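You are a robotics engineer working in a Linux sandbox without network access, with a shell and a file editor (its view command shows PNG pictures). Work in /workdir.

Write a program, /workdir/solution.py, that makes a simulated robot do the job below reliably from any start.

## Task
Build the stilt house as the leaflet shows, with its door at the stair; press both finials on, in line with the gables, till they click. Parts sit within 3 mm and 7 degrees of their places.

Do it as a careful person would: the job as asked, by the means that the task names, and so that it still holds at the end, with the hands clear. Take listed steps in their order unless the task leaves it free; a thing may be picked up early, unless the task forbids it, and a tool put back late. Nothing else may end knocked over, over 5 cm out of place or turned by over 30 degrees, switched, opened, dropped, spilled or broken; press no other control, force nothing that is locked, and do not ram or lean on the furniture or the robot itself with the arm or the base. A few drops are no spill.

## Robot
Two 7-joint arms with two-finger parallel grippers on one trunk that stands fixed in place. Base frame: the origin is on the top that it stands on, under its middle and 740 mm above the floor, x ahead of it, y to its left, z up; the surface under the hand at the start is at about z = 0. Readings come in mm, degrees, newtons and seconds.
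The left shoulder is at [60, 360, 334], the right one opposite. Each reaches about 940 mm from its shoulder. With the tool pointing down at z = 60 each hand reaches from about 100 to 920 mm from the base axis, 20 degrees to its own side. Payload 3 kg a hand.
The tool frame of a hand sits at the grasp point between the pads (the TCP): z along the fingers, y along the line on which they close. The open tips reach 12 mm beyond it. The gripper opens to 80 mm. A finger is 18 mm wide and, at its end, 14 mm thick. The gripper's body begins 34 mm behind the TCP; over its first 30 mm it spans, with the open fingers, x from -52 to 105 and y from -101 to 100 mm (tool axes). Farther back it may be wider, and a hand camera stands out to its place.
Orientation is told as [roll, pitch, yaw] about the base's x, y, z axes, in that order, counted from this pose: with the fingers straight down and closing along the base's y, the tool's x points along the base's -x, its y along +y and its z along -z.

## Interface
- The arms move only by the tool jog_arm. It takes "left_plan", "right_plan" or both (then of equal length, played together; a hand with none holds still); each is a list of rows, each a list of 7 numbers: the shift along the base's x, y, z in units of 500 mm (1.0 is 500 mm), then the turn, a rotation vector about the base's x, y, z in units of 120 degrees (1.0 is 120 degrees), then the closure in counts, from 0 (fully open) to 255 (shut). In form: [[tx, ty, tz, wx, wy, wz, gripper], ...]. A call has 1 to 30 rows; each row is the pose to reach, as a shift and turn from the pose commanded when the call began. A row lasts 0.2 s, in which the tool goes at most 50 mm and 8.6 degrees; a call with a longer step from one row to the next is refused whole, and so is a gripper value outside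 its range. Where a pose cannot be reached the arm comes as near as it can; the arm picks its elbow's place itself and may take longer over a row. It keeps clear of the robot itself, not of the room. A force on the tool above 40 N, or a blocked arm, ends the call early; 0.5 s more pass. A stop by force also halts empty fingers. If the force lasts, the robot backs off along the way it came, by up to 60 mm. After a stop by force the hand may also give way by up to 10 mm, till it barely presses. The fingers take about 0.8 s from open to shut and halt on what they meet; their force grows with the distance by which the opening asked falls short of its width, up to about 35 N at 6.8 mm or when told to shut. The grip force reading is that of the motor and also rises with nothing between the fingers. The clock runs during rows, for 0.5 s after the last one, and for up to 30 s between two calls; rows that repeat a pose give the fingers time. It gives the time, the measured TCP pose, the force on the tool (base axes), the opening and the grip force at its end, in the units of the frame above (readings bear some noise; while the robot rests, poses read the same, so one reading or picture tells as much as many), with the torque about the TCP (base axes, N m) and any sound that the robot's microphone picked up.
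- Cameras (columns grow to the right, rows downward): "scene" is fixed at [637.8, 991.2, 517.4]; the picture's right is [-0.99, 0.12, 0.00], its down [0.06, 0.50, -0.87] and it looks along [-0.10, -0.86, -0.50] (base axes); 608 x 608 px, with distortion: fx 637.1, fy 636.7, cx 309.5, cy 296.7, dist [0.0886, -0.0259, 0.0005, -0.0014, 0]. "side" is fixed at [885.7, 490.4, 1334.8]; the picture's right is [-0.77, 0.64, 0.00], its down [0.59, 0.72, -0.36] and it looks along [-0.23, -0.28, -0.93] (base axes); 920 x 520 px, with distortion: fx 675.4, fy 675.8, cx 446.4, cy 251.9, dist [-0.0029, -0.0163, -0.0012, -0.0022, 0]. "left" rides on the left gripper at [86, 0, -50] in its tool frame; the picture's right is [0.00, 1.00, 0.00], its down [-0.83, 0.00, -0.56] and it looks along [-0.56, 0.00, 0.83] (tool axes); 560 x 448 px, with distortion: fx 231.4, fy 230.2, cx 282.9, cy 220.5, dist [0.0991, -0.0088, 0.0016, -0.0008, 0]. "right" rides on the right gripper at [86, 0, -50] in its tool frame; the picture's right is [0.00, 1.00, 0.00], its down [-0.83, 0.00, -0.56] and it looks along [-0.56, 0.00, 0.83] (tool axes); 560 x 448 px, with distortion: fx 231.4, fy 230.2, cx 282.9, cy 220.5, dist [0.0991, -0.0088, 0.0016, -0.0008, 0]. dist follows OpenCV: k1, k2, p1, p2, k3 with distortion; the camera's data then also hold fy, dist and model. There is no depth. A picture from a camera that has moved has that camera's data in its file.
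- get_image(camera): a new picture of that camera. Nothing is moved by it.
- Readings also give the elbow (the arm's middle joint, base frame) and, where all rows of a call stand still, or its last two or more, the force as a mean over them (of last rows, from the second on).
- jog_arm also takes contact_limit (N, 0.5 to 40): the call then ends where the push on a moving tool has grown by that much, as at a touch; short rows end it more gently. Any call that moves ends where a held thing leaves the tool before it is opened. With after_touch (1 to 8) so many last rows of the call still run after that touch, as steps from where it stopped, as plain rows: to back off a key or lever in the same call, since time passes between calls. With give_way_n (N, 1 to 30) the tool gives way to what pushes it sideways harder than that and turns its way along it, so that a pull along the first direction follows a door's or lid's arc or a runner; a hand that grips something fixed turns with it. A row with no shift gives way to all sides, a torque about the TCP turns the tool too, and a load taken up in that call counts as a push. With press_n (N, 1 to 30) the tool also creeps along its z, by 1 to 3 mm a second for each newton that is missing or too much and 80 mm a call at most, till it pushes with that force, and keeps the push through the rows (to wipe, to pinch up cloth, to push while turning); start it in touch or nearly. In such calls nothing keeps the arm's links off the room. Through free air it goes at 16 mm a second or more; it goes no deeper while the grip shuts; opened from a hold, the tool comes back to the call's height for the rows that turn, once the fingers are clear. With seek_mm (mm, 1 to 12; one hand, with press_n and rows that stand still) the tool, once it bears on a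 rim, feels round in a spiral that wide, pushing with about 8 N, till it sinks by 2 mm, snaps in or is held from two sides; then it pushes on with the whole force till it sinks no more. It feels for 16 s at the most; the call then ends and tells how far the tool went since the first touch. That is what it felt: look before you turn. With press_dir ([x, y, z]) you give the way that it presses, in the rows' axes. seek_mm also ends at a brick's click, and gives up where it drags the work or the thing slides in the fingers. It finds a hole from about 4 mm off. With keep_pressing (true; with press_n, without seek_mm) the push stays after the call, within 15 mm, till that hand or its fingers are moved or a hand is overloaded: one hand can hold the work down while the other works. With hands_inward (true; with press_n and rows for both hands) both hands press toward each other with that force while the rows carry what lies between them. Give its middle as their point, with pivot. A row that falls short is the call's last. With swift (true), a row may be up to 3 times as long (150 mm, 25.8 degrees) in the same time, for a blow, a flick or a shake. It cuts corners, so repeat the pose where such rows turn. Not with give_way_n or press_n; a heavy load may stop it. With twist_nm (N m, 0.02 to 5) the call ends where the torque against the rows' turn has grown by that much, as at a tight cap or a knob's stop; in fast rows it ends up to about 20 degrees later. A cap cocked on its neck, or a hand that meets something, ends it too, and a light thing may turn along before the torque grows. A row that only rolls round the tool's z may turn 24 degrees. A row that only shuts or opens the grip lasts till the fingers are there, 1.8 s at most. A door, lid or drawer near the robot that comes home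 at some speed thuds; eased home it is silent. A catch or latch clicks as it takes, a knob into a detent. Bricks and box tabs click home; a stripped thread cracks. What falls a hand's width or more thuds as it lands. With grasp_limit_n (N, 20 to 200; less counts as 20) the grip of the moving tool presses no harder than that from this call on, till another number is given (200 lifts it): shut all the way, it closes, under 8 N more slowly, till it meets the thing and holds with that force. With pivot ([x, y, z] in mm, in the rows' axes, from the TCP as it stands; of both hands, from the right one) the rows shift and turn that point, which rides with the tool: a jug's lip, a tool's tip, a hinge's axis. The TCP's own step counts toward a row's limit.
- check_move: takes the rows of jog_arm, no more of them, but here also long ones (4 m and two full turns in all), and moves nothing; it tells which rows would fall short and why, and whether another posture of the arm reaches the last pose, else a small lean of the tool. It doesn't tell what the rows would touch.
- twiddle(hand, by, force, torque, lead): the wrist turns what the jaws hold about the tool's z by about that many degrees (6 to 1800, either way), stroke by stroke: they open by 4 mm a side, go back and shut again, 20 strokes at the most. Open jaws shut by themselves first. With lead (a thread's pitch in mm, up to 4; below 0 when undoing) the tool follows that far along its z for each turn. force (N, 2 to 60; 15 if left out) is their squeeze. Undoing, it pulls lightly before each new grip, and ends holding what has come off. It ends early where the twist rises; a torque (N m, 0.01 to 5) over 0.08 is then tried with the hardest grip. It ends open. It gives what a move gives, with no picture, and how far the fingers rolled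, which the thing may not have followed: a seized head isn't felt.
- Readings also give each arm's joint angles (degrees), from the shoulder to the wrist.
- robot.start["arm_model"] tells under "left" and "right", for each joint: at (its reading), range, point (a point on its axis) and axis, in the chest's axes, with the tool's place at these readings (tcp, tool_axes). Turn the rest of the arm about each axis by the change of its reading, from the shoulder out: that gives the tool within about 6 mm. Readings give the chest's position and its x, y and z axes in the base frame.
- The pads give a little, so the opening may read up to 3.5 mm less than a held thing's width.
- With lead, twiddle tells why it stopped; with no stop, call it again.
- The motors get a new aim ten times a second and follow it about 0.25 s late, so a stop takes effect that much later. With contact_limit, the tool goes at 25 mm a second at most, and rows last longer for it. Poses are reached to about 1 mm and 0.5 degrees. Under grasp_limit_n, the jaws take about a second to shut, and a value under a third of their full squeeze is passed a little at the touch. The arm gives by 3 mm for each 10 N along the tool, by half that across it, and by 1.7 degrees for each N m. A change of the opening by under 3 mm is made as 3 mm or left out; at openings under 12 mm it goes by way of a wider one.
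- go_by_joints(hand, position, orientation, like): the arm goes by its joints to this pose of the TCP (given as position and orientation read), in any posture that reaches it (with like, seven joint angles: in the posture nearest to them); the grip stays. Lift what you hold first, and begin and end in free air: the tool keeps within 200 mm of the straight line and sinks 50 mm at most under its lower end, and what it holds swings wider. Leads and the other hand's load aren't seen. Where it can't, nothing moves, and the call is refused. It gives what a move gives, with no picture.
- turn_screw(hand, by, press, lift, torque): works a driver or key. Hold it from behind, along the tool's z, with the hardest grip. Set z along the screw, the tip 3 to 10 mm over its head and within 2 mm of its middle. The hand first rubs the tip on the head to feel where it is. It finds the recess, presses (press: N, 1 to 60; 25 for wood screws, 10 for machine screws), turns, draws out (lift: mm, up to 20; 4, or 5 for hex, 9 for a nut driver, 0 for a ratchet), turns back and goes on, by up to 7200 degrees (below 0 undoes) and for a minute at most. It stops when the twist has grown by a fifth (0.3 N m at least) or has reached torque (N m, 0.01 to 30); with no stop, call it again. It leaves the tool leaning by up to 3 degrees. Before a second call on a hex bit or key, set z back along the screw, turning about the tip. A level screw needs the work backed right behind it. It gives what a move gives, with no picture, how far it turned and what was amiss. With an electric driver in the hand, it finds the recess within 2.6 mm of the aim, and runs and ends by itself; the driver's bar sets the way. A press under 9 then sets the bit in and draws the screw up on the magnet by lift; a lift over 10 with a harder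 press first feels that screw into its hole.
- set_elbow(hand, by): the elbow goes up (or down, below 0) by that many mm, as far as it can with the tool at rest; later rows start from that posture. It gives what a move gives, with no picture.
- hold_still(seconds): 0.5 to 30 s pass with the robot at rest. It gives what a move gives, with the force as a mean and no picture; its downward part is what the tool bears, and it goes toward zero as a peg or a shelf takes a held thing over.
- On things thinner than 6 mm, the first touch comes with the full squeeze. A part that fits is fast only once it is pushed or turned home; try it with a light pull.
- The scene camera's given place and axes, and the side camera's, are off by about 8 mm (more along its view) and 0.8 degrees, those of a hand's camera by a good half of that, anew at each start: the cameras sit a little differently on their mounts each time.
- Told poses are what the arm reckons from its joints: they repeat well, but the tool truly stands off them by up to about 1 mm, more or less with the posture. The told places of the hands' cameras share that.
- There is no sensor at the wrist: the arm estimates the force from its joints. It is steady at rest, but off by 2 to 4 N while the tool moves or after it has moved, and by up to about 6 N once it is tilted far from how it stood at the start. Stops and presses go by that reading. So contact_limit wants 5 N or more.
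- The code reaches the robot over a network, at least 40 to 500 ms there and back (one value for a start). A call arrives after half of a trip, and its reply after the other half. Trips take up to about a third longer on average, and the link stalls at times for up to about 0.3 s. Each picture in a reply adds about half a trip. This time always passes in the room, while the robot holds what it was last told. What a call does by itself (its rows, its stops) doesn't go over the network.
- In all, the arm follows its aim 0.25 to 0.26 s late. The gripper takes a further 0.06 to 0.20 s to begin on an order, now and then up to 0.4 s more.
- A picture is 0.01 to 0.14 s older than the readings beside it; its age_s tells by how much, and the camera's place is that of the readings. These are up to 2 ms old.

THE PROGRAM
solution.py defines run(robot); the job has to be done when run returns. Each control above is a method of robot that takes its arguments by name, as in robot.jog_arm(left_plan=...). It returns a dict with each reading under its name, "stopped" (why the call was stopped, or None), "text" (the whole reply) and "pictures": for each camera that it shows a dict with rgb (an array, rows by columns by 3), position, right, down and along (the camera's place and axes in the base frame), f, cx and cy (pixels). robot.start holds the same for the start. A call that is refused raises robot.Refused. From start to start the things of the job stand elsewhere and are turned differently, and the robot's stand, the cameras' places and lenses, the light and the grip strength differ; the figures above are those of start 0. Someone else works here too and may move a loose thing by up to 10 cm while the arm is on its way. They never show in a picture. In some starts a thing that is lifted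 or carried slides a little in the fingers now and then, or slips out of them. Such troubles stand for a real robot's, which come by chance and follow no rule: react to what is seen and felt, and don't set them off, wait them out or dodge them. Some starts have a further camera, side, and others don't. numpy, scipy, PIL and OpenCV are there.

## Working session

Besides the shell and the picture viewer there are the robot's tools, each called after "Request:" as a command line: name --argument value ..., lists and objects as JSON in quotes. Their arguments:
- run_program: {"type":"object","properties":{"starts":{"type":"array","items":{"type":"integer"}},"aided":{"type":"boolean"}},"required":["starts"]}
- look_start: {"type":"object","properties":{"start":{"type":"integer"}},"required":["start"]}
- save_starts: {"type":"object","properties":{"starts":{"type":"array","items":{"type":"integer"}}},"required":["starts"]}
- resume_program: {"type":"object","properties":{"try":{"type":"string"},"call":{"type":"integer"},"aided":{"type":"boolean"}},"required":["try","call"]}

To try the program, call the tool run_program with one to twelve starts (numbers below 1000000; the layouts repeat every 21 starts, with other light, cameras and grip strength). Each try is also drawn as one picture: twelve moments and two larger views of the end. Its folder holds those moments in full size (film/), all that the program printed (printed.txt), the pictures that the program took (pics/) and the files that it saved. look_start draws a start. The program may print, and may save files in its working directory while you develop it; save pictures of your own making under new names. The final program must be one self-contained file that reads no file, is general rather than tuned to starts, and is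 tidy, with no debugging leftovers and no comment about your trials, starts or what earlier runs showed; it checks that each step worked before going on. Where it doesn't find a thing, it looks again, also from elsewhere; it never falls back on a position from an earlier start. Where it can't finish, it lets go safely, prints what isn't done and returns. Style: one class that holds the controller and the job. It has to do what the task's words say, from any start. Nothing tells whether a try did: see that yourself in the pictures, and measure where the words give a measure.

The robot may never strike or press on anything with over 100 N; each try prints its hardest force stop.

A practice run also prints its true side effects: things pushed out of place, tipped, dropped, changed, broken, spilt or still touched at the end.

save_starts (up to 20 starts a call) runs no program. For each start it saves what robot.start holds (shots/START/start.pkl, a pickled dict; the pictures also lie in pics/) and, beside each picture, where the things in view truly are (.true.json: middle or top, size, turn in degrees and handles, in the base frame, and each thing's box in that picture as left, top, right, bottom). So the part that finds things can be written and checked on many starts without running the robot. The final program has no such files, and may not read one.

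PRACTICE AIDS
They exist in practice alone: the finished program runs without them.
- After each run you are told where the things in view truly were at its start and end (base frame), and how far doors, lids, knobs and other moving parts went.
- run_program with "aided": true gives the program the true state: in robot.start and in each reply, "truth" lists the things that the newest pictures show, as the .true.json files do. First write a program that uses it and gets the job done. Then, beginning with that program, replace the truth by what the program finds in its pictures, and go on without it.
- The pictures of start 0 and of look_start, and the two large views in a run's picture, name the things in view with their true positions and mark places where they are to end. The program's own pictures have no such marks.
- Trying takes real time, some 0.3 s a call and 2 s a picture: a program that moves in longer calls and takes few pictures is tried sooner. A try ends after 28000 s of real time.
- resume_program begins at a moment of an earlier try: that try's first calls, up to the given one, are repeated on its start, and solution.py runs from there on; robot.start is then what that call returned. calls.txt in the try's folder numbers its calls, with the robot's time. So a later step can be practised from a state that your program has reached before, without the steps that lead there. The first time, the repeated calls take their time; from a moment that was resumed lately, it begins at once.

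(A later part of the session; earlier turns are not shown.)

```bash
cd /workdir/src; cat p8_plan.py
```

```text
    # ------------------------------------------------------------------ choosing grips

    def bite(self, shape, tool, width):
        """How far a part reaches onto the pads from their rims, on the worse of its sides."""
        x, y, z = self.carry(inv(tool), shape.cloud.T).T
        depths = np.minimum(9 - abs(x), 12 - z)
        return min(depths[side * y > width / 2 - 1].max(initial=0) for side in (-1, 1))

    def grasps(self, shape):
        """The ways to hold a part: the tool's pose on it, the width and a cost for each.

        A small part may also be taken with the corners of the pads, by a hand that lies far over.
        """
        if shape.grasps is None:
            shape.grasps = []
            part = Record(kind="part", shape=shape, pose=np.eye(4))
            first, _, usual, _ = shape.pinches[0]
            for point, axis, width, backs, *surcharge in shape.pinches:
                pinch = self.pose(point)
                across = np.cross(axis, (1, 0, 0)) if axis[2] else (0, 0, -1)
                pinch[:3, :3] = np.transpose([np.cross(axis, across), axis, across])
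                holds = [(angle, (0, 0, -back))
                         for angle in range(0, 360, shape.grasp_step) for back in backs]
                if shape.radius < 27:
                    holds += [(angle + 90 * k, (6.5, 0, -9.5)) for angle in (40, 45, 50) for k in range(4)]
                for (angle, offset), flip in itertools.product(holds, (0, 180)):
                    tool = pinch @ self.pose(turn=(0, angle, 0)) @ self.spun(flip) @ self.pose(offset)
                    bite = self.bite(shape, tool, width)
                    if bite > 2.4 and all(self.box_gap(self.hand_boxes(width + slack), tool, [part], 3) > gap
                                          for slack, gap in ((6, 1.8), (1, 0.3))):
                        cost = (3 * offset[0] - offset[2] + 0.3 * norm(np.subtract(point, first))
                                + 2 * abs(width - usual) + 15 * max(0, 4.5 - bite) + sum(surcharge))
                        shape.grasps.append(Record(tool=tool, width=width, rough=False, cost=cost))
        return shape.grasps

    def rough_grasps(self, thing):
        """Grips across a small part as it lies, from any side. The pads will turn it as they shut."""
        places = list(dict.fromkeys(tuple(pinch[0]) for pinch in thing.shape.pinches))
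        places = self.carry(thing.pose, np.array(places[:3])) if thing.shape.radius < self.SMALL else []
        fingers, grasps = self.hand_boxes(10)[:2], []
        for place, yaw, lean, back in itertools.product(places, range(0, 360, 15), range(-60, 61, 15),
                                                        (3, 7, 10)):
            tool = (self.pose(place, (0, 0, yaw)) @ self.pose(turn=(0, lean, 0))
                    @ self.TOOL_DOWN @ self.pose((0, 0, -back)))
            tool = self.raised(tool, max(0, self.lowest(thing) + 1 - self.least(fingers, tool, 2)))
            x, y, z = self.carry(inv(tool), self.points(thing)).T
            between = y[(abs(x) < 12) & (z < 14)]
            if len(between):
                low, high = between.min(), between.max()
                grasps.append(Record(tool=inv(thing.pose) @ tool @ self.pose((0, (low + high) / 2, 0)),
                                     width=high - low, rough=True, cost=3 * (high - low) + back ** 2))
        return grasps

    def over(self, tool, height):
        """A tool on its way up from a grip; if it closes aslant or lies low, it first backs out."""
        low = tool[2, 3] < 22.5 and tool[2, 2] > -0.8
        back = min(height, 70 if low else 30 if abs(tool[2, 1]) > 0.1 else 0)
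        return self.raised(tool @ self.pose((0, 0, -back)), height - back)

    def room_at(self, thing, pose, grasp, slacks, held):
        """A cost for how tight and how blind it is to come down on a part at a pose, and the best opening.

        A part that is held already is taken as it sits, even if it touches the hand.
        """
        tool, things, least = pose @ grasp.tool, self.standing(thing), 0.5 if held else 2
        part, best = self.changed(thing, pose=pose), (np.inf, None)
        for slack in slacks:
            opening, gap = min(grasp.width + 2 * slack, self.FULL_OPENING), np.inf
            for height in (0, 12, 30, 60):
                passing, own = self.over(tool, height), [] if held and not height else [part]
                gap = min(gap, self.hand_gap(passing, opening, things, most=10))
                if gap < least or self.box_gap(self.hand_boxes(opening), passing, own, most=2) < 0.9 * least:
                    break
            else:
                best = min(best, (max(0, 9 - gap) ** 2 + 1.5 * (slacks[-1] - slack), opening))
            if gap < least:
                break
        cost, opening = best
        if opening:
            camera = self.carry(self.raised(tool, 12), self.CAMERA_PLACE)
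            points = self.carry(self.raised(pose, 12), thing.shape.skin[:40, :3])
            cost += 300 * max(0, np.mean(self.free_share(camera, points, things) < 1) - 0.15)
        return cost, opening

    def has_headroom(self, thing, pose):
        """Whether a part at a pose is free to go straight up; holes and slots may hold it."""
        points = self.carry(pose, thing.shape.cloud.T[::4])
        middle = self.carry(pose, thing.shape.middle)
        points[:, :2] += 2.5 * self.unit(middle[:2] - points[:, :2])
        return all(self.free_share(middle + (0, 0, 1e4), points + (0, 0, 3 if self.is_loose(other) else 15),
                                   [other]).min() > 1 for other in self.standing(thing))

    def is_loose(self, thing):
        return not thing.seat and thing.kind not in ("board", *self.FIXTURES)

    def has_porch(self, stance, things):
        """Whether an arm can leave a stance by some porch, and come back to it."""
        gap = functools.partial(self.gap_to_things, things=things)
        ways = (self.leg(stance, corners, gap) for corners in self.porches(stance))
        return any(way and self.keeps_to(way[-1], way[::-1]) for way in ways)

    def access(self, arm, thing, pose, grasp, opening):
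        """An arm's stances at a part with this pose and clear above it, or None if it has none."""
        tool, things = pose @ grasp.tool, self.standing(thing)
        stance = self.stance(arm, tool, opening=opening, load=thing, grasp=inv(grasp.tool))
        if not stance:
            return None
        for rise in range(30, 200, 10):
            top = self.over(tool, rise)
            if min(self.hand_gap(top, opening, things + [self.changed(thing, pose=pose)]),
                   self.load_gap(thing.shape, top @ stance.grasp, things)) >= self.TRAVEL_GAP:
                break
        way, least = self.follow(stance, self.line(tool, top)), self.TRAVEL_GAP - 2 * bool(arm.load)
        if (way and min(self.link_gap(each, things) for each in [stance] + way) >= least
                and self.has_porch(way[-1], things)):
            return Record(low=stance, top=way[-1], rise=rise)
        return None

    def awkwardness(self, arm, tools, most_lean):
        """Costs for poses that grow with lean and turn, across the robot's middle, and with each vain try."""
        leans = self.lean(tools, (0, 0, -1))
        costs = (leans ** 1.5 / 8 + 0.02 * abs(self.twist(self.TOOL_DOWN, tools))
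                 + 0.15 * np.maximum(0, -tools[..., 1, 3] * np.sign(arm.points[0, 1])))
        for vain in arm.vain:
            near = norm(tools[..., :2, 3] - vain[:2, 3], axis=-1) < 60
            costs += 30 * near * (norm((tools - vain)[..., :3, :3], axis=(-2, -1)) < 0.5)
        return np.where((leans < most_lean) & (self.least(self.hand_boxes(10), tools, 2) > -1), costs, np.inf)

    def holder(self, thing):
        return next((arm for arm in self.arms.values() if arm.load is thing), None)

    @staticmethod
    def once(known, key, method, *arguments):
        """What a method gives; it is worked out only the first time, and kept in known."""
        if key not in known:
            known[key] = method(*arguments)
        return known[key]

    def options(self, thing, goals, arms, grasps, known, picking=False, dearest=np.inf):
        """Arms, grips and goals that leave room to set a part down, and if picking, to pick it up.

        They come by rising cost. Room is checked, and adds to the cost, only as they come up.
        """
        tools, queue = np.array([grasp.tool for grasp in grasps]), []
        for side, arm in enumerate(arms):
            costs = self.awkwardness(arm, np.array(goals)[:, None] @ tools, 95)
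            costs += [grasp.cost for grasp in grasps]
            costs += self.awkwardness(arm, thing.pose @ tools, 65) if picking else 0
            queue += [(costs[index, k], side, index, k, None) for index, k in np.argwhere(costs < dearest)]
        heapq.heapify(queue)
        while queue and queue[0][0] < dearest:
            cost, side, index, k, ends = heapq.heappop(queue)
            arm, grasp = arms[side], grasps[k]
            if ends:
                yield Record(arm=arm, grasp=grasp, index=index, cost=cost, ends=ends)
                continue
            ends = []
            for pose, slacks in [(thing.pose, (2.5, 4, 7, 10))] * picking + [(goals[index], (3, 5, 8))]:
                if cost < dearest:
                    key = slacks, grasp.width, (pose @ grasp.tool + 0.013).round(1).tobytes()
                    tightness, opening = self.once(known, key, self.room_at, thing, pose, grasp, slacks,
                                                   bool(arm.load))
                    cost += tightness
                    ends.append((key, pose, opening))
            if cost < dearest:
                heapq.heappush(queue, (cost, side, index, k, ends))

    def in_reach(self, thing, option, known):
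        """Whether the arm gets to both ends of an option; its stances there are then added to it."""
        found = []
        for key, pose, opening in option.ends:
            found.append(self.once(known, (key, option.arm.name), self.access, option.arm, thing,
                                   pose, option.grasp, opening))
            if not found[-1]:
                return False
        option.pick, option.place = found[0], found[-1]
        return True

    def present_grasp(self, arm):
        return Record(tool=inv(arm.grasp), width=arm.width, cost=0)

    def plan_move(self, thing, goals, grasps=None, dearest=np.inf, known=None):
        """The cheapest way for one hand to bring a part to one of the goals, or None."""
        holder, known = self.holder(thing), {} if known is None else known
        if holder:
            options = self.options(thing, goals, [holder], [self.present_grasp(holder)], known)
        elif self.has_headroom(thing, thing.pose) and self.has_headroom(thing, goals[0]):
            options = self.options(thing, goals, list(self.arms.values()),
                                   grasps or self.grasps(thing.shape), known, True, dearest)
        else:
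            return None
        return next((option for option in options if self.in_reach(thing, option, known)), None)

    # ------------------------------------------------------------------ laying a part aside

    def from_edge(self, spots):
        """How far spots lie within the part of the table that the things first stood on."""
        return np.minimum(spots - self.table[0], self.table[1] - spots).min(axis=-1)

    def free_spots(self, thing):
        """A few spots on the table with room for a part: the handiest on the left, then on the right."""
        spots = np.mgrid[330:720:30, -300:600:30].reshape(2, -1).T.astype(float)
        spots = spots[self.from_edge(spots) > norm(thing.shape.half[:2]) + 20]
        others = np.vstack([self.points(each, 5)[:, :2] for each in self.standing(thing)])
        room = cdist(spots, others).min(axis=1) - norm(thing.shape.half[:2])
        from_house = norm(spots - self.board.pose[:2, 3], axis=1) - thing.shape.radius
        costs = (0.2 * abs(spots[:, 0] - 540) + 0.05 * abs(spots[:, 1] - 350)
                 - np.minimum(room, 80) - 0.7 * np.minimum(from_house, 290))
        best = []
        for count, usable in ((3, room > 10), (5, (room > 10) & (spots[:, 1] < 0))):
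            for spot in spots[usable][np.argsort(costs[usable])]:
                if len(best) < count and all(norm(spot - other) > 70 for other in best):
                    best.append(spot)
        return best

    def lying_poses(self, thing, spot, rest):
        """A part on the table at a spot, with the same side up as in a rest and turned every way."""
        parts = [self.changed(thing, pose=self.spun(yaw) @ rest) for yaw in range(0, 360, 30)]
        return [self.moved(part.pose, (*(spot - self.middle(part)[:2]), -self.lowest(part)))
                for part in parts]

    @contextlib.contextmanager
    def supposing(self, things, pose):
        """Takes parts to lie at another pose for a while."""
        poses, loads = [thing.pose for thing in things], [arm.load for arm in self.arms.values()]
        for thing in things:
            thing.pose = pose
            if holder := self.holder(thing):
                holder.load = None
        yield
        for thing, start in zip(things, poses):
            thing.pose = start
        for arm, load in zip(self.arms.values(), loads):
            arm.load = load

    def plan_aside(self, thing, rest, suits=lambda: True, height=0, grasps=None):
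        """A move that lays a part in a rest at a free spot where it suits; or None."""
        known = {}
        for spot in self.free_spots(thing):
            poses = [self.raised(pose, height) for pose in self.lying_poses(thing, spot, rest)]
            while poses and (plan := self.plan_move(thing, poses, grasps, known=known)):
                plan.pose = poses.pop(plan.index)
                with self.supposing([thing], plan.pose):
                    if suits():
                        return plan
        return None

    # ------------------------------------------------------------------ drawing a fallen part out

    def hookings(self, thing):
        """Arms and tool poses with room to set a corner of shut fingers into a window; the handiest first."""
        things, found = self.standing(thing), []
        turns = np.array([self.spun(yaw) @ self.pose(turn=(roll, lean, 0)) @ self.TOOL_DOWN
                          for yaw in range(0, 360, 15) for lean in (-56, -38, -20, 20, 38, 56)
                          for roll in (-28, -13, 13, 28)])
        corners = np.einsum("nij,nj->ni", turns[:, :3, :3], -np.sign(turns[:, 2, :3]) * (9, 14, 12))
        for x in thing.shape.hooks:
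            tools = turns.copy()
            tools[:, :3, 3] = self.carry(thing.pose, np.array([x, 0, 28])) + (0, 0, 2.5) - corners
            found += [(cost + 0.5 * abs(x), arm, tool) for arm in self.arms.values()
                      for cost, tool in zip(self.awkwardness(arm, tools, 65), tools) if cost < np.inf]
        return [(arm, tool) for _, arm, tool in sorted(found, key=lambda each: each[0])
                if abs(tool[:3, 2] @ thing.pose[:3, 1]) > 0.45
                and all(self.hand_gap(self.over(tool, height), 0, things, 6) > 3
                        for height in (0, 12, 30, 60))]

    def overlap(self, thing, pose, others):
        """How many points of a part at a pose lie within other things; a touch at its sides is none."""
        points = self.carry(pose, thing.shape.cloud.T[::2])
        points[:, :2] += 2.5 * self.unit(self.carry(pose, thing.shape.middle)[:2] - points[:, :2])
        return sum(self.within(each, points).sum() for each in others)

    def ledges(self, things):
        """The low, flat things that a fallen part may lie on."""
        return [each for each in things if each.kind in ("board", *self.RACKS)]

    def levels(self, points, things):
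        """The heights of the tops of things, or else of the table, over the places of some points."""
        shares = self.free_share(points.mean(axis=0) + (0, 0, 1e4), points * (1, 1, 0), things)
        return np.maximum(0, 1e4 * (1 - shares))

    def laid_flat(self, thing):
        """The pose of a part on the table right below it, on the side that it has most nearly down."""
        axes = np.vstack([thing.pose[:3, :3].T, -thing.pose[:3, :3].T])
        turn = Rotation.align_vectors((0, 0, 1), axes[axes[:, 2].argmax()])[0].as_rotvec(degrees=True)
        return self.lying_poses(thing, self.middle(thing)[:2], self.pose(turn=turn) @ thing.pose)[0]

    def free_slides(self, thing, below):
        """Shifts by which a part may slide: on and off what is below it, but not onto another ledge."""
        things, place = self.without(self.standing(thing), below), self.middle(thing)[:2]
        checks = [(self.raised(thing.pose, 4), things),
                  (self.raised(self.laid_flat(thing), 4), self.ledges(things))]
        allowed = [self.overlap(thing, *check) for check in checks]
        margin = min(30, self.from_edge(place) - 1)
        for heading in range(0, 360, 15):
            for length in range(5, 211, 5):
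                shift = length * self.spun(heading)[:3, 0]
                overlaps = [self.overlap(thing, self.moved(pose, shift), others) for pose, others in checks]
                if np.greater(overlaps, allowed).any() or self.from_edge(place + shift[:2]) < margin:
                    break
                if length % 30 == 0:
                    yield shift

    def slides(self, thing):
        """Shifts that bring a part to where it can be gripped, or else more into the open; the best first."""
        things, flat, found = self.standing(thing), self.laid_flat(thing), []
        sunk = self.raised(thing.pose, -3)
        below = [each for each in self.ledges(things) if self.overlap(thing, sunk, [each]) > 3]
        tall = np.vstack([self.points(each, 5) for each in things])
        tall = tall[tall[:, 2] > 40, :2]
        for shift in self.free_slides(thing, below):
            part = self.changed(thing, pose=self.moved(flat, shift))
            level = self.levels(self.points(part, 4), below).max()
            tipping = level - self.levels(self.middle(part)[None], below)[0]
            part.pose = self.raised(part.pose, level)
            with self.supposing([thing], part.pose):
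                plan = self.plan_move(thing, [part.pose])
            room, new_room = cdist([self.middle(each)[:2] for each in (thing, part)], tall).min(axis=1)
            if plan or new_room > room + 8:
                cost = plan.cost + 3 * level + 6 * tipping if plan else 1000 - 2 * new_room
                found.append((cost + 0.4 * norm(shift), self.middle(part) - self.middle(thing)))
        return [shift for _, shift in sorted(found, key=lambda each: each[0])]

    def plan_drag(self, thing):
        """A way to draw a fallen wall or gable by a window to a better place; or None."""
        hookings, things, known = self.hookings(thing), self.standing(thing), {}
        for shift in self.slides(thing) if hookings else []:
            for k, (arm, tool) in enumerate(hookings):
                poses = self.line(tool, self.moved(tool, shift * (1, 1, 0)), 10) + [self.moved(tool, shift)]
                if all(self.hand_gap(pose, 0, things, 6) > 3 for pose in poses[::-1]):
                    grasp = Record(tool=inv(thing.pose) @ tool, width=0)
                    start = self.once(known, k, self.access, arm, thing, thing.pose, grasp, 0)
                    end = start and self.access(arm, thing, self.moved(thing.pose, shift), grasp, 0)
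                    if end and self.keeps_to(start.low, [end.low]):
                        return Record(arm=arm, grasp=grasp, pick=start, place=end, cost=0)
        return None

    # ------------------------------------------------------------------ from hand to hand

    def hands_fit(self, first, second, least=5):
        """Whether two hands can hold a part in these grips, and each come and go along its fingers."""
        boxes = [self.hand_boxes(min(grasp.width + self.PASSING_SLACK, self.FULL_OPENING))
                 for grasp in (first, second)]
        edges = [(each[:, :1] + self.CUBE_EDGES * (each[:, 1:] - each[:, :1])).reshape(-1, 3)
                 for each in boxes]
        for backs in ((0, 0), (25, 0), (0, 25), (60, 0), (0, 60)):
            tools = [grasp.tool @ self.pose((0, 0, -back)) for grasp, back in zip((first, second), backs)]
            for k in (0, 1):
                points = self.carry(inv(tools[k]) @ tools[1 - k], edges[1 - k])
                if self.box_distances(np.float32(boxes[k]), np.float32(points.T)).min() < least:
                    return False
        return True

    def meeting_poses(self, thing, options):
        """Poses of a part in the air, with each of two hands on its own side of it; the handiest first."""
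        sides = [np.sign(option.arm.points[0, 1]) for option in options]
        across = sum(side * option.grasp.tool[:3, 2] for side, option in zip(sides, options))
        level = self.pose(turn=Rotation.align_vectors((0, -1, 0), across)[0].as_rotvec(degrees=True))
        poses = [self.pose(place, (0, 0, yaw)) @ self.pose(turn=(0, roll, 0))
                 for place in ((560, -100, 250), (560, 100, 280), (600, 0, 330))
                 for yaw in (0, -25, 25) for roll in range(0, 360, 30)]
        poses = np.array(poses) @ level @ self.pose(-thing.shape.middle)
        costs = sum(self.awkwardness(option.arm, poses @ option.grasp.tool, 110) for option in options)
        costs += self.random.uniform(0, 30, len(poses))
        return [poses[k] for k in np.argsort(costs)[:40] if costs[k] < np.inf]

    def meeting(self, thing, options, pose):
        """For each of two arms its stance with the part at a pose, and backed away from it; or None."""
        things, stances = self.standing(thing), []
        for option in options:
            tool = pose @ option.grasp.tool
            near = self.stance(option.arm, tool, load=thing, grasp=inv(option.grasp.tool),
                               opening=min(option.grasp.width + self.PASSING_SLACK, self.FULL_OPENING))
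            away = self.line(tool, tool @ self.pose((0, 0, -80 - thing.shape.radius)))
            way = near and self.follow(self.changed(near, load=None), away)
            if not way or min(self.gap_to_things(each, things) for each in [near] + way) < 20:
                return None
            stances.append(Record(near=near, away=way[-1]))
        for one, other in (stances, stances[::-1]):
            if (self.gap_between(one.near, other.away) < self.TRAVEL_GAP
                    or not self.has_porch(one.near, things) or not self.has_porch(one.away, things)):
                return None
        return stances

    def distinct(self, options, count):
        """The first so many options with another arm or another grip each."""
        best = {}
        for option in itertools.takewhile(lambda _: len(best) < count, options):
            best.setdefault((option.arm.name, id(option.grasp)), option)
        return list(best.values())

    def plan_pass(self, thing, goals):
        """A way to bring a part to one of the goals by passing it from hand to hand, or None."""
        holder, grasps, known = self.holder(thing), self.grasps(thing.shape), {}
        arms = list(self.arms.values())
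        if holder:
            firsts = [Record(arm=holder, grasp=self.present_grasp(holder), cost=0)]
        else:
            free = self.has_headroom(thing, thing.pose)
            firsts = self.distinct(self.options(thing, [thing.pose], arms, grasps, known), 200 * free)
        seconds = self.distinct(self.options(thing, goals, self.without(arms, [holder]), grasps, known),
                                400 * bool(firsts))
        pairs = [(first, second) for first in firsts for second in seconds if first.arm is not second.arm]
        pairs.sort(key=lambda pair: pair[0].cost + pair[1].cost
                   + 80 * pair[0].grasp.tool[:3, 2] @ pair[1].grasp.tool[:3, 2])
        usable = ((first, second) for first, second in pairs[:6000]
                  if self.hands_fit(first.grasp, second.grasp) and self.in_reach(thing, second, known)
                  and (holder or self.in_reach(thing, first, known)))
        for pair in itertools.islice(usable, 25):
            for pose in self.meeting_poses(thing, pair):
                if stances := self.meeting(thing, pair, pose):
                    return Record(first=pair[0], second=pair[1], giving=stances[0], taking=stances[1])
        return None

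    # ------------------------------------------------------------------ the watching hand

    def watch_worth(self, watcher, worker, thing):
        """How much a watching camera adds to what the working hand's own camera sees of a part."""
        view = self.imagined_view(watcher, worker)
        weights = self.visible_edges(view, thing, [thing] + self.standing())[3]
        rays = self.unit(np.array([self.camera(view)[:3, 3], self.carry(worker.tool, self.CAMERA_PLACE)])
                         - self.middle(thing))
        return weights.sum() * norm(np.cross(*rays)) / norm(self.camera(view)[:3, 3] - self.middle(thing))

    def post_watcher(self, thing, access, height, *others):
        """Takes the other hand to where it sees a part that is held that high over a low stance.

        It keeps clear of the working arm's stances in that access, and of some others.
        """
        worker = self.changed(access.low, tool=self.raised(access.low.tool, height))
        thing = self.changed(thing, pose=worker.tool @ worker.grasp)
        stances = [access.low, access.top, *others]
        watcher, posts = self.other(worker), []
        side = np.sign(watcher.points[0, 1])
        tools = [self.view_pose(self.middle(thing), distance, -side * heading, dip)
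                 for heading in range(-10, 191, 20) for distance in (250, 300, 370, 450)
                 for dip in (12, 28, 42)]
        for stance in [watcher] + [self.stance(watcher, tool) for tool in tools]:
            if (stance and abs(stance.joints[4]) < 110
                    and min(self.gap_between(stance, each) for each in stances) > 30
                    and self.hand_gap(stance.tool, stance.opening, self.standing()) > 20
                    and self.link_gap(stance, self.standing()) > 20):
                tried = any(norm((stance.tool - vain)[:, 3]) < 130 for vain in watcher.vain[-2:])
                favour = 0.2 if tried else 1.5 if stance is watcher else 1
                posts.append((favour * self.watch_worth(stance, worker, thing), stance))
        for _, stance in sorted(posts, key=lambda post: -post[0])[:8]:
            if self.try_travel(watcher, stance):
                return
        self.park(watcher, *stances)
```

```bash
cd /workdir/src; cat p7_room.py p4_motion.py
```

```text
    # ------------------------------------------------------------------ keeping clear

    def standing(self, *left_out):
        """The things that no hand holds; a missing one is taken to be where it was last."""
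        return self.without(self.things + self.missing,
                            [*left_out, *(arm.load for arm in self.arms.values())])

    @staticmethod
    def box_distances(boxes, points):
        """The distance of each column of points from the nearest of some boxes."""
        outside = np.maximum(boxes[:, 0, :, None] - points, points - boxes[:, 1, :, None])
        return np.sqrt((np.maximum(outside, 0) ** 2).sum(axis=1).min(axis=0))

    def box_gap(self, boxes, pose, things, most=25.0):
        """How far boxes in a pose's frame are from some things."""
        inverse = inv(pose)
        for thing in things:
            seen, doubt = inverse @ thing.pose, 3 if thing.kind == "leaflet" else 0
            middle = self.carry(seen, thing.shape.middle)
            reach = abs(seen[:3, :3]) @ thing.shape.half + most + doubt
            near = ((boxes[:, 0] < middle + reach) & (boxes[:, 1] > middle - reach)).all(axis=1)
            if most > 0 and near.any():
                points = np.float32(seen[:3, :3]) @ thing.shape.cloud + np.float32(seen[:3, 3:])
                most = min(most, self.box_distances(np.float32(boxes[near]), points).min() - doubt)
        return most

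    @staticmethod
    def least(boxes, pose, axis):
        """The least coordinate along one of the base's axes of boxes in a pose's frame."""
        row = pose[..., axis, :3]
        reach = row @ boxes.sum(axis=1).T - abs(row) @ (boxes[:, 1] - boxes[:, 0]).T
        return reach.min(axis=-1) / 2 + pose[..., axis, 3]

    def hand_gap(self, tool, opening, things, most=25.0):
        """How far a hand is from things, from the shoulders' columns and from what lies behind.

        The very tips of the fingers do not count: they may come down on what a flat part lies on.
        """
        boxes, feet = self.hand_boxes(opening), self.feet
        columns = self.box_distances(boxes, self.carry(inv(tool), feet[:, :3]).T) - feet[:, 3]
        boxes[:2, 1, 2] -= 2
        if self.least(boxes[:2], tool, 2) < 2:
            return 0
        gap = min(self.least(boxes[2:], tool, 2), self.least(boxes, tool, 0), columns.min())
        return self.box_gap(boxes, tool, things, min(gap, most))

    def load_gap(self, shape, pose, things):
        """How far a carried part is from things and the table, less the way that it may slide."""
        box = np.array([[shape.middle - shape.half, shape.middle + shape.half]])
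        height, slide = self.carry(pose, shape.corners)[:, 2].min(), min(0.4 * shape.radius, 20)
        return min(height, self.box_gap(box, pose, things, 25 + slide)) - slide

    def link_gap(self, arm, things):
        """How far an arm's links are from the table and from things."""
        balls = self.link_balls(arm)
        gap = (balls[:, 2] - balls[:, 3]).min()
        for thing in things:
            reach = norm(balls[:, :3] - self.middle(thing), axis=1) - thing.shape.radius
            near = balls[reach - balls[:, 3] < 25]
            if len(near):
                gap = min(gap, (cdist(near[:, :3], self.points(thing, 3)) - near[:, 3:]).min() - 5)
        return gap

    def gap_between(self, arm, other):
        first, second = self.arm_balls(arm), self.arm_balls(other)
        return (cdist(first[:, :3], second[:, :3]) - first[:, 3:] - second[:, 3]).min()

    def gap_to_things(self, arm, things):
        """How far an arm with its hand and load is from things."""
        gaps = [self.hand_gap(arm.tool, arm.opening, things), self.link_gap(arm, things)]
        if arm.load:
            gaps.append(self.load_gap(arm.load.shape, arm.tool @ arm.grasp, things))
        return min(gaps)

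    def gap(self, arm):
        """How far an arm with its hand and load is from all else."""
        return min(self.gap_to_things(arm, self.standing()), self.gap_between(arm, self.other(arm)))

    @staticmethod
    def leeway(arm, joints):
        """How far the joint nearest to a limit is from it."""
        return abs(arm.limits - joints[:, None]).min()

    def stance(self, arm, tool, **changes):
        """An arm as it would stand with its tool at a pose, or None if it does not reach it.

        An arm that holds a part may go a little farther than one that has yet to choose its grip.
        """
        shift, turn = self.difference(arm.tool, tool)
        near, grace = arm.load and norm(shift) < 120 and norm(turn) < 20, 2 * bool(arm.load)
        joints = self.solve(arm, tool, arm.joints, 15) if near else self.posture_for(arm, tool)
        if joints is None or self.leeway(arm, joints) < (2.5 if near else 5 - grace):
            return None
        strain = max(14 - abs(arm.limits[6] - joints[6]).min(), abs(joints[2]) - 40, abs(joints[4]) - 120)
        return self.changed(arm, tool=tool, joints=joints, **changes) if near or strain < 2 * grace else None

    def following(self, arm, poses):
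        """An arm as it would stand at each of these poses in turn, as far as it gets."""
        joints, least = arm.joints, min(2.3, self.leeway(arm, arm.joints))
        for pose in poses:
            joints = self.solve(arm, pose, joints)
            if joints is None or self.leeway(arm, joints) < least:
                return
            yield self.changed(arm, tool=pose, joints=joints)

    def follow(self, arm, poses):
        """An arm's stances at all these poses, or None if it falls short."""
        stances = list(self.following(arm, poses))
        return stances if len(stances) == len(poses) else None

    def porches(self, stance):
        """Poses by way of which a tool may come or go: straight above, or upright and well out."""
        tool, shoulder = stance.tool, stance.points[0, :2]
        out = tool[:2, 3] - shoulder
        place = (*(shoulder + self.unit(out) * np.clip(norm(out), 400, 600)), tool[2, 3])
        upright = self.pose(place, (0, 0, self.twist(self.TOOL_DOWN, tool))) @ self.TOOL_DOWN
        for height in (170, 240, 310, 390):
            above, beside = (self.raised(pose, max(0, height - pose[2, 3])) for pose in (tool, upright))
            yield from ([above], [above, beside], [beside])

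    def clear_run(self, start, poses, gap):
        """An arm's stances at these poses for as long as it stays clear by a measure.

        An arm that starts in a tight spot has to gain room as it goes.
        """
        slack = gap(start) - 1

        def is_clear(stance):
            return gap(stance) > min(self.TRAVEL_GAP - 3, slack + 0.2 * norm((stance.tool - start.tool)[:2]))

        return list(itertools.takewhile(is_clear, self.following(start, poses)))

    def leg(self, start, corners, gap):
        """Stances a row apart on a clear way through corners, resting at each; or None."""
        stances = [start]
        for corner in corners:
            last = stances[-1]
            if not np.allclose(last.tool, corner, atol=0.01):
                poses = self.arc(last, last.tool, corner, self.twist(last.tool, corner))
                way = self.clear_run(last, poses, gap)
                if len(way) < len(poses):
                    return None
                stances += way + way[-1:]
        return stances

    def may_swing(self, stance, joints):
        """Whether an arm has room to change into another posture with its tool where it is."""
        count = int(abs(joints - stance.joints).max() / 8) + 2
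        for passing in np.linspace(stance.joints, joints, count):
            tool = self.chain(stance, passing)[0]
            if (norm((tool - stance.tool)[:, 3]) > 120 or
                    self.gap(self.changed(stance, tool=tool, joints=passing)) < self.TRAVEL_GAP + 6):
                return False
        untried = all(norm((stance.tool - vain)[:, 3]) > 80 for vain in stance.vain[-4:])
        return untried and stance.tool[2, 3] > 160

    def crossing(self, leaving, coming):
        """The legs that join a way out to a way in, which is given from its end; or None.

        The arm's posture drifts as it goes. So the way between is followed from both its ends,
        and where they meet the arm changes from the one posture into the other.
        """
        here, there = leaving[-1], coming[-1]
        twist, bearable = self.twist(here.tool, there.tool), min(14, self.leeway(there, coming[0].joints) - 2)
        for turn in (twist, twist - 360 * np.sign(twist)):
            poses = [here.tool] + self.arc(here, here.tool, there.tool, turn)
            ahead = self.clear_run(here, poses, self.gap)
            behind = self.clear_run(there, poses[::-1], self.gap)
            shared = range(len(poses) - len(behind), len(ahead))
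            for k in sorted({shared[n * (len(shared) - 1) // 2] for n in range(3) if shared}):
                first = leaving + ahead[:k + 1]
                second = behind[:len(poses) - k][::-1] + coming[::-1]
                before, after = first[-1], second[0]
                drift = abs(before.joints - after.joints).max()
                if drift < bearable and self.keeps_to(before, second):
                    return [first + second[1:]]
                if drift < 150 and self.keeps_to(after, second) and self.may_swing(before, after.joints):
                    return [first, second]
        return None

    def keeps_to(self, start, stances):
        """Whether an arm that follows the tool of these stances ends in about the last one's posture."""
        way = self.follow(start, [stance.tool for stance in stances])
        return way is not None and abs(way[-1].joints - stances[-1].joints).max() < 14

    def route(self, arm, goal):
        """A clear way to a stance, as legs of stances with a change of posture between; or None."""
        ends = (arm, self.changed(arm, tool=goal.tool, joints=goal.joints))
        if self.gap(ends[1]) < 8:
            return None
        porches = [[[]] + list(self.porches(end)) for end in ends]
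        way = functools.cache(lambda end, k: self.leg(ends[end], porches[end][k], self.gap))
        pairs = itertools.product(*(range(len(each)) for each in porches))
        pairs = sorted(pairs, key=lambda pair: max(pair) + 2 * abs(pair[0] - pair[1]))
        usable = ((way(0, out), way(1, back)) for out, back in pairs if way(0, out) and way(1, back))
        return next(filter(None, itertools.starmap(self.crossing, itertools.islice(usable, 25))), None)

    def try_travel(self, arm, goal):
        """Takes an arm to a stance if there is a clear way. Tells whether it got there."""
        legs = goal and self.route(arm, goal)
        return bool(legs) and all(
            (leg is legs[0] or self.change_posture(arm, leg[0].joints))
            and self.jog(arm, self.paced(arm, [each.tool for each in leg])) for leg in legs)

    def paced(self, arm, poses):
        """Poses a row apart that lead a tool through these. A part is carried at a gentle pace."""
        poses = list(itertools.dropwhile(lambda pose: np.allclose(pose, arm.tool, atol=0.01), poses))
        step = self.CARRYING_SHIFT if arm.load else self.ROW_SHIFT
        return [pose for ends in zip([arm.tool] + poses, poses) for pose in self.line(*ends, step)]

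    def park(self, arm, *others):
        """Takes an arm up and out to its own side, if it can be, clear of some stances of the other."""
        side = np.sign(arm.points[0, 1])
        stances = (self.stance(arm, self.pose((x, side * y, 320)) @ self.TOOL_DOWN)
                   for x, y in ((480, 440), (420, 540), (560, 380), (330, 700)))
        stances = sorted(filter(None, stances),
                         key=lambda stance: any(self.gap_between(stance, other) < 25 for other in others))
        return any(self.try_travel(arm, stance) for stance in stances)

    def travel(self, arm, goal):
        """Takes an arm to a stance, after sending the other arm aside if need be."""
        for aside in (None, self.other(arm), arm, self.other(arm)):
            if aside:
                self.park(aside, *[goal] * (aside is not arm))
            if self.try_travel(arm, goal):
                return
        arm.vain.append(goal.tool)
        raise RuntimeError(f"the {arm.name} hand finds no way")
    # ------------------------------------------------------------------ moving

    def rows(self, arm, poses):
        """The rows that lead a tool from where it stands through these poses."""
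        return [[*(shift / 500).tolist(), *(turn / 120).tolist(), arm.closure]
                for shift, turn in (self.difference(arm.tool, pose) for pose in poses)]

    def line(self, start, end, step=ROW_SHIFT):
        """Poses a row apart on the straight way between two poses."""
        shift, turn = self.difference(start, end)
        count = int(max(norm(shift) / step, norm(turn) / self.ROW_TURN)) + 1
        return [self.moved(start, shift * k / count, turn * k / count) for k in range(1, count + 1)]

    def note_move(self, reply):
        """Takes in the reply to a move. Tells whether the move went to its end."""
        self.note_readings(reply)
        self.clicked |= any(sound in str(reply.get("heard")) for sound in ("snap", "click"))
        for arm in self.arms.values():
            if arm.load and arm.opening < (self.EMPTY if arm.askew else arm.width - 3.5):
                self.note_slip(arm)
        return not reply["stopped"] and "out of reach" not in reply["text"]

    def note_slip(self, arm):
        """Ends the attempt as the fingers close in: their part has left them, or has turned in them."""
        self.note_readings(self.robot.hold_still(seconds=0.5))
        if arm.opening < self.EMPTY:
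            self.lose(arm.load, "has left the fingers")
        arm.askew = True
        raise RuntimeError(f"the {arm.load.kind} has turned in the fingers")

    def jog(self, arm, poses, **options):
        """Leads a tool through poses. Tells whether it went to their end without a stop."""
        for first in range(0, len(poses), 20):
            plan = {f"{arm.name}_plan": self.rows(arm, poses[first:first + 20])}
            if not self.note_move(self.robot.jog_arm(**plan, **options)):
                return False
        return True

    def change_posture(self, arm, joints):
        """Brings an arm into another posture, with its tool where it is."""
        turn = Rotation.from_matrix((arm.told @ self.TOOL_DOWN)[:3, :3])
        try:
            return self.note_move(self.robot.go_by_joints(
                hand=arm.name, position=arm.told[:3, 3].tolist(),
                orientation=turn.as_euler("xyz", degrees=True).tolist(), like=joints.tolist()))
        except self.robot.Refused:
            arm.vain.append(arm.tool)
            return False

    def glide(self, arm, goal, step=ROW_SHIFT, **options):
        return self.jog(arm, self.line(arm.tool, goal, step), **options)

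    def set_opening(self, arm, opening):
        arm.closure = int(round(255 * (1 - min(opening, self.FULL_OPENING) / self.FULL_OPENING)))
        self.jog(arm, [arm.tool])

    def arc(self, arm, start, end, twist):
        """Poses a row apart on a way round the shoulder, turning about the vertical by twist."""
        centre = arm.points[0, :2]
        near, far = (complex(*(pose[:2, 3] - centre)) for pose in (start, end))
        sweep = np.angle(far / near)
        _, swing = self.difference(start, self.moved(end, turn=(0, 0, -twist)))
        rise = end[2, 3] - start[2, 3]
        length = norm([abs(far) - abs(near), sweep * max(abs(near), abs(far)), rise])
        count = int(max(length / self.ROW_SHIFT, norm([twist, norm(swing)]) / self.ROW_TURN)) + 1
        poses = []
        for share in np.arange(1, count + 1) / count:
            place = near * np.exp(1j * sweep * share) * (1 + (abs(far / near) - 1) * share) - near
            poses.append(self.moved(self.moved(start, turn=swing * share),
                                    (place.real, place.imag, rise * share), (0, 0, twist * share)))
        return poses

    def view_pose(self, target, distance, heading, dip):
        """The tool pose from which the camera looks at a point along a heading, dipping by dip."""
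        tool = self.spun(heading) @ self.pose(turn=(0, dip - 56, 0)) @ self.TOOL_DOWN
        camera = self.CAMERA_PLACE + distance * self.CAMERA_AXIS
        return self.moved(tool, np.asarray(target) - tool[:3, :3] @ camera)
```

```bash
cd /workdir/src; cat p6_search.py; cat ../dev/ed.py; cat ../dev/t22.py
```

```text
    # ------------------------------------------------------------------ finding things

    def balance_white(self, view):
        """Takes the colour that the table has in a camera as its white."""
        grid = np.mgrid[250:700:12, -400:650:12, 0:1].reshape(3, -1).T.astype(float)
        pixels = self.project(view, self.carry(inv(self.camera(view)), grid))
        x, y = pixels[self.in_picture(view, pixels)].astype(int).T
        colours = view.image[y, x] + 1
        view.arm.white = np.median(colours / colours[:, 1:2], axis=0).astype(np.float32)

    def maps(self, view):
        """Where a picture has each colour, and edges in eight directions; coarse and fine."""
        if view.maps is None:
            if view.arm.white is None:
                self.balance_white(view)
            hue, saturation, value = cv2.split(
                cv2.cvtColor(view.image / view.arm.white, cv2.COLOR_RGB2HSV))
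            hue, brightness = (hue + 60) % 360 - 60, value / np.percentile(value, 80)
            tints = [(low <= hue) & (hue <= high) & (pale <= saturation) & (saturation <= deep)
                     & (brightness <= most) for low, high, pale, deep, most in self.TINTS.values()]
            green_light = uniform_filter(np.float32(tints[self.COLOURS.index("green")]), 71) > 0.08
            tints[self.COLOURS.index("grey")] |= green_light & (saturation < 0.24)
            smooth = cv2.GaussianBlur(view.image, (0, 0), 0.7) * 150 / np.median(value)
            down, right = np.gradient(smooth, axis=(0, 1))
            slopes = np.array([norm(right * np.sin(angle) - down * np.cos(angle), axis=2)
                               for angle in np.arange(8, dtype=np.float32) * np.pi / 8])
            edges = np.clip((slopes - 0.7 * np.roll(slopes, 4, axis=0) - 2) / 7, 0, 1)
            view.tints, view.relief = np.array(tints), edges.max(axis=0) > 0.5
            tints = np.array(tints, np.float32)
            view.maps = [(np.uint8(255 * uniform_filter(tints, (1, size, size)).clip(0, 1)),
                          np.uint8(255 * uniform_filter(maximum_filter(edges, (1, size - 2, size - 2)),
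                                                        (1, size, size)).clip(0, 1)))
                         for size in (7, 3)]
        return view.maps

    def rays(self, view, pixels):
        """The directions of pixels in the base frame, one unit deep."""
        flat = (pixels - view.centre) / view.focus
        flat = cv2.undistortPoints(flat[:, None], np.eye(3), view.lens)[:, 0]
        return np.column_stack([flat, np.ones(len(flat))]) @ self.camera(view)[:3, :3].T

    def depths(self, view, things):
        """A coarse map of the depth at which the robot or a known thing is seen."""
        height, width = view.image.shape[:2]
        grid = np.mgrid[:height:self.DEPTH_GRID, :width:self.DEPTH_GRID] + self.DEPTH_GRID / 2
        ends = self.camera(view)[:3, 3] + 2000 * self.rays(view, grid.reshape(2, -1).T[:, ::-1])
        return 2000 * self.sight(view, ends, things).reshape(grid.shape[1:])

    def guesses(self, shape, rests, view, count):
        """Poses that bring some spot of a shape onto some unexplained pixel of its colour."""
        self.maps(view)
        colour = self.COLOURS.index(shape.colour)
        alike = [thing for thing in self.things if shape.colour == "grey"
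                 or colour in thing.shape.colours or thing.kind in ("leaflet", "roof", "gable")]
        free = ~maximum_filter(np.isfinite(self.depths(view, alike)), 3)
        cue = view.tints[colour] & (view.relief if shape.colour == "grey" else True)
        y, x = np.nonzero(cue)
        pixels = np.column_stack([x, y])[free[y // self.DEPTH_GRID, x // self.DEPTH_GRID]]
        if len(pixels) < 5:
            return np.zeros((0, 4, 4))
        rays = self.rays(view, self.random.choice(pixels, count).astype(float))
        poses = self.pose(turn=np.outer(self.random.uniform(0, 360, count), (0, 0, 1)))
        poses = poses @ self.random.choice(rests, count)
        spots = self.random.choice(shape.skin[shape.colours == colour, :3], count)
        spots = np.einsum("nij,nj->ni", poses[:, :3, :3], spots) + poses[:, :3, 3]
        origin = self.camera(view)[:3, 3]
        lengths = (spots[:, 2] - origin[2]) / rays[:, 2]
        poses[:, :3, 3] += origin + rays * lengths[:, None] - spots
        return poses[lengths > 0]

    def sample(self, view, depths, seen, points):
        """Pixel columns and rows of a shape's points at many poses, and which of them are in sight."""
        points = (seen[:, :3, :3] @ points.T + seen[:, :3, 3:]).transpose(0, 2, 1)
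        pixels = self.project(view, points)
        inside = self.in_picture(view, pixels)
        x, y = (np.round(pixels[..., k] * inside).astype(int) for k in (0, 1))
        inside &= depths[y // self.DEPTH_GRID, x // self.DEPTH_GRID] > points[..., 2] - 4
        return x, y, inside, points

    def scores(self, shape, poses, views, depths, level):
        """How well the colours and the edges of the pictures suit a shape at each of many poses."""
        skin, colours = np.float32(shape.skin[:60 + 60 * level]), shape.colours[:60 + 60 * level]
        edges = np.float32(shape.edges[:100 + 250 * level])
        groups = (colours[:, None] == np.unique(colours)).astype(float)
        tint, tinted, edge, edged = 0, 0, 0, 0
        for view, depth in zip(views, depths):
            tint_map, edge_map = self.maps(view)[level]
            seen = np.float32(inv(self.camera(view)) @ poses)
            origins = inv(seen)[:, :3, 3]
            x, y, inside, _ = self.sample(view, depth, seen, skin[:, :3])
            inside &= self.facing(skin[:, :3], skin[:, 3:], origins) > 0.2
            tint += (tint_map[colours, y, x] * inside) @ groups / 255
            tinted += inside @ groups
            x, y, inside, points = self.sample(view, depth, seen, edges[:, :3])
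            inside &= self.shown(edges, origins)
            along = seen[:, :3, :3] @ edges[:, 3:6].T
            right, down = (along[:, k] * points[..., 2] - along[:, 2] * points[..., k] for k in (0, 1))
            direction = np.round(np.arctan2(down, right) * 8 / np.pi).astype(int)
            edge += (edge_map[direction % 8, y, x] * inside).sum(axis=1) / 255
            edged += inside.sum(axis=1)
        return (tint / (tinted + 2)).mean(axis=1) ** (1 / (1 + level)) * edge / (edged + 0.08 * len(edges))

    def alike(self, shape, pose, poses):
        """Which of the poses are about the same as the first."""
        shifts = norm((poses - pose)[:, :3] @ np.append(shape.middle, 1), axis=1)
        return (shifts < 4 + 0.08 * shape.radius) & (norm((poses - pose)[:, :3, :3], axis=(1, 2)) < 0.7)

    def best_poses(self, shape, poses, scores, count):
        """So many poses with the best scores, no two of them alike."""
        best, scores = [], scores.copy()
        while len(best) < count and scores.max() > 0:
            best.append(poses[scores.argmax()])
            scores[self.alike(shape, best[-1], poses)] = 0
        return np.array(best).reshape(-1, 4, 4)

    def narrow_down(self, shape, poses, views, things, spread, brood=40):
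        """The few best of many poses, after trying others about them within a shrinking spread."""
        depths = [self.depths(view, things) for view in views]
        for level, count, scale in ((0, 30, 1), (0, 20, 0.6), (0, 12, 0.35), (1, 8, 0.17), (1, 4, 0)):
            if len(poses):
                scores = np.concatenate([self.scores(shape, part, views, depths, level)
                                         for part in np.array_split(poses, len(poses) // 500 + 1)])
                poses = self.best_poses(shape, poses, scores, count)
            if len(poses) and scale:
                middles = np.repeat(poses @ self.pose(shape.middle), brood, axis=0)
                poses = np.vstack([poses, self.scattered(middles, spread * scale) @ self.pose(-shape.middle)])
        return poses

    def scattered(self, poses, spread):
        changes = self.random.normal(size=(len(poses), 6)) @ spread.T
        return self.moved(poses, changes[:, :3], changes[:, 3:])

    def merit(self, thing, views):
        """How well a thing's edges and colours show where it is taken to be, from 0 to 1."""
        others = [thing] + self.without(self.things, [thing])
        shape, hits, total, matches, counts = thing.shape, 0, 10, 0, 0
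        skin, colours = shape.skin[:200], shape.colours[:200]
        groups = (colours[:, None] == np.unique(colours)).astype(float)
        for view in views:
            _, pixels, normals, weights = self.visible_edges(view, thing, others)
            if len(pixels) < 5:
                continue
            gaps, strengths = self.nearest_edge(view, pixels, normals, 2)
            hits += weights @ (np.clip((strengths - 3) / 6, 0, 1) * np.exp(-(gaps / 0.9) ** 2))
            total += weights.sum()
            points = self.carry(thing.pose, skin[:, :3])
            pixels = self.project(view, self.carry(inv(self.camera(view)), points))
            origin = (inv(thing.pose) @ self.camera(view))[:3, 3]
            inside = self.in_picture(view, pixels) & (self.sight(view, points, others) > 1)
            inside &= self.facing(skin[:, :3], skin[:, 3:], origin) > 0.3
            x, y = np.round(pixels * inside[:, None]).astype(int).T
            self.maps(view)
            matches += (view.tints[colours, y, x] & inside) @ groups
            counts += inside @ groups
        return hits / total * np.sqrt(np.mean((matches + 0.5) / (counts + 1)))

    def on_level(self, shift, turn):
        """The spread of a thing that lies on a level top."""
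        return self.spread((shift, shift, 0.4), (0.1, 0.1, turn))

    @staticmethod
    def on_table(places):
        """Which places lie in the space before the robot that the hands can work in."""
        return (places[:, 0] > 80) & (places[:, 0] < 900) & (abs(places[:, 1] - 150) < 620)

    def may_lie(self, thing):
        """Whether a thing would rest on something without reaching into anything."""
        others, skin, lowest = self.without(self.things, [thing]), thing.shape.skin[:200], self.lowest(thing)
        inner = self.carry(thing.pose, skin[:, :3] - 2 * skin[:, 3:])
        if lowest < -4 or any(self.within(each, inner).mean() > 0.22 for each in others):
            return False
        return lowest < 17 or any(self.within(each, self.points(thing) - (0, 0, 6)).any() for each in others)

    def may_hold(self, thing):
        """Whether a part, if a hand has it, lies between the pads and does not reach into the hand."""
        if not (arm := self.holder(thing)):
            return True
        boxes = self.hand_boxes(arm.width)
        return (self.box_gap(boxes[:2], arm.tool, [thing]) < 3
                and self.box_gap(boxes[4:] + ((3,), (-3,)), arm.tool, [thing]) > 0)

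    def find(self, kind, views, rests, near=None, level=True):
        """The best thing of a kind that the views show and that is not known yet, with its merit.

        It lies in one of the rests, exactly so if level; near is a place and a distance from it.
        """
        shape, best, best_merit = self.shapes[kind], None, 0
        poses = np.vstack([self.guesses(shape, rests, view, 2500 if level else 7000) for view in views])
        places = poses[:, :3] @ np.append(shape.middle, 1)
        close = not near or norm(places[:, :2] - near[0][:2], axis=1) < near[1]
        poses = poses[self.on_table(places) & close]
        turn = min(20, 500 / shape.radius)
        spread = self.spread((7, 7, 0), (0, 0, turn)) if level else self.spread(6, 1.3 * turn)
        for pose in self.narrow_down(shape, poses, views, self.things, spread, 40 if level else 120):
            thing = self.make_thing(kind, pose)
            self.fit(views, [([thing], self.on_level(3, 6) if level else self.spread(3, 6))], (3, 2, 2, 1.5))
            merit = self.merit(thing, views) if self.may_lie(thing) else 0
            if merit > best_merit:
                best, best_merit = thing, merit
        return best, best_merit

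    def shrunk(self, view, thing):
        """A fixed copy of a view with fewer pixels, if a thing is so near that it shows very large."""
        scale = min(1, norm(self.camera(view)[:3, 3] - self.middle(thing)) / 170)
        image = cv2.resize(view.image, None, fx=scale, fy=scale, interpolation=cv2.INTER_AREA)
        return self.changed(view, image=image, maps=view.maps if scale == 1 else None, play=0,
                            focus=view.focus * scale, centre=(view.centre + 0.5) * scale - 0.5)

    def search_about(self, thing, views, pivot, spread, slack, count=900):
        """Moves a thing to where the views show it best, and tells its merit there.

        It is sought within a spread about a pivot's pose, and then fitted within the slack.
        """
        start, tried, views = thing.pose, [], [self.shrunk(view, thing) for view in views]
        poses = self.scattered(np.repeat(pivot[None], count, axis=0), spread) @ inv(pivot) @ start
        others = self.without(self.things, [thing])
        found = self.narrow_down(thing.shape, poses, views, others, spread * 9 / np.sqrt(count))
        for bonus, pose in zip((1.2, 1, 1, 1), (start, *found)):
            thing.pose = pose
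            self.fit([self.changed(view) for view in views], [([thing], slack)])
            merit = self.merit(thing, views) if self.may_hold(thing) else 0
            tried.append((bonus * merit, merit, thing.pose))
        _, merit, thing.pose = max(tried, key=lambda each: each[0])
        return merit

def sub(f,a,b):
    import glob
    f=glob.glob(f'/workdir/src/{f}*')[0] if '/' not in f else f
    s=open(f).read(); assert s.count(a)==1,(f,a,s.count(a)); open(f,'w').write(s.replace(a,b))
def method(f,name,new):
    """replaces a whole method (or deletes it)"""
    import glob,re
    f=glob.glob(f'/workdir/src/{f}*')[0]; s=open(f).read()
    m=re.search(r'(    @staticmethod\n)?    def '+name+r'\(.*?(?=\n    (def |@|# ---)|\n\ndef |\Z)',s,re.S); assert m,name
    new=new.strip('\n'); open(f,'w').write(s[:m.start()]+(new+'\n'+s[m.end():] if new else s[m.end()+1:]))
"""t22.py seeds: a small part lies round or under the house; KIND=finial|jar|stair"""
from fake2 import *
import os
def near_house(seed,kind):
    rng=np.random.default_rng(seed); b=layout(seed%21); b.seats=b.make_seats(); b.make_seats=lambda:b.seats
    n=rng.choice(ORDER[kind])
    for seat in b.seats[:n]:
        t=b.candidates(seat)[0]; t.pose=b.home(seat); t.seat=seat; seat.clicked=True
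    th=b.candidates(b.seats[n])[0]; others=b.standing(th)
    while True:
        p=rng.uniform((-125,-110),(125,135)); spot=b.carry(b.board.pose,np.array([*p,0]))[:2]
        turn={'finial':(0,90,0),'jar':(90,0,0),'stair':(0,90,0),'stilt':(90,0,0)}[kind]
        T=b.lying_poses(th,spot,b.spun(rng.uniform(0,360))@b.pose(turn=turn))[0]; th.pose=T
        lv=b.levels(b.points(th,4),b.ledges(others))
        if np.ptp(lv)>6 and (lv>lv.max()-3).mean()<0.65: continue
        th.pose=b.raised(T,lv.max())
        if sum(b.within(o,b.raised(th.pose,1)[:3,3]+th.shape.cloud.T@th.pose[:3,:3].T).sum() for o in others)==0: break
    th.astray=True
    for arm in b.arms.values():
        st=b.stance(arm,b.pose((480,440*np.sign(arm.points[0,1]),320))@b.TOOL_DOWN); arm.tool,arm.joints=st.tool,st.joints
    return b,th,p
if __name__=='__main__':
  for a in map(int,sys.argv[1:]):
    b,th,p=near_house(a,os.environ.get('KIND','finial'))
    for s in b.seats: s.mishaps=15
    recover(b,f'{a} at {p-(0,23)} head{int(b.has_headroom(th,th.pose))}')
```

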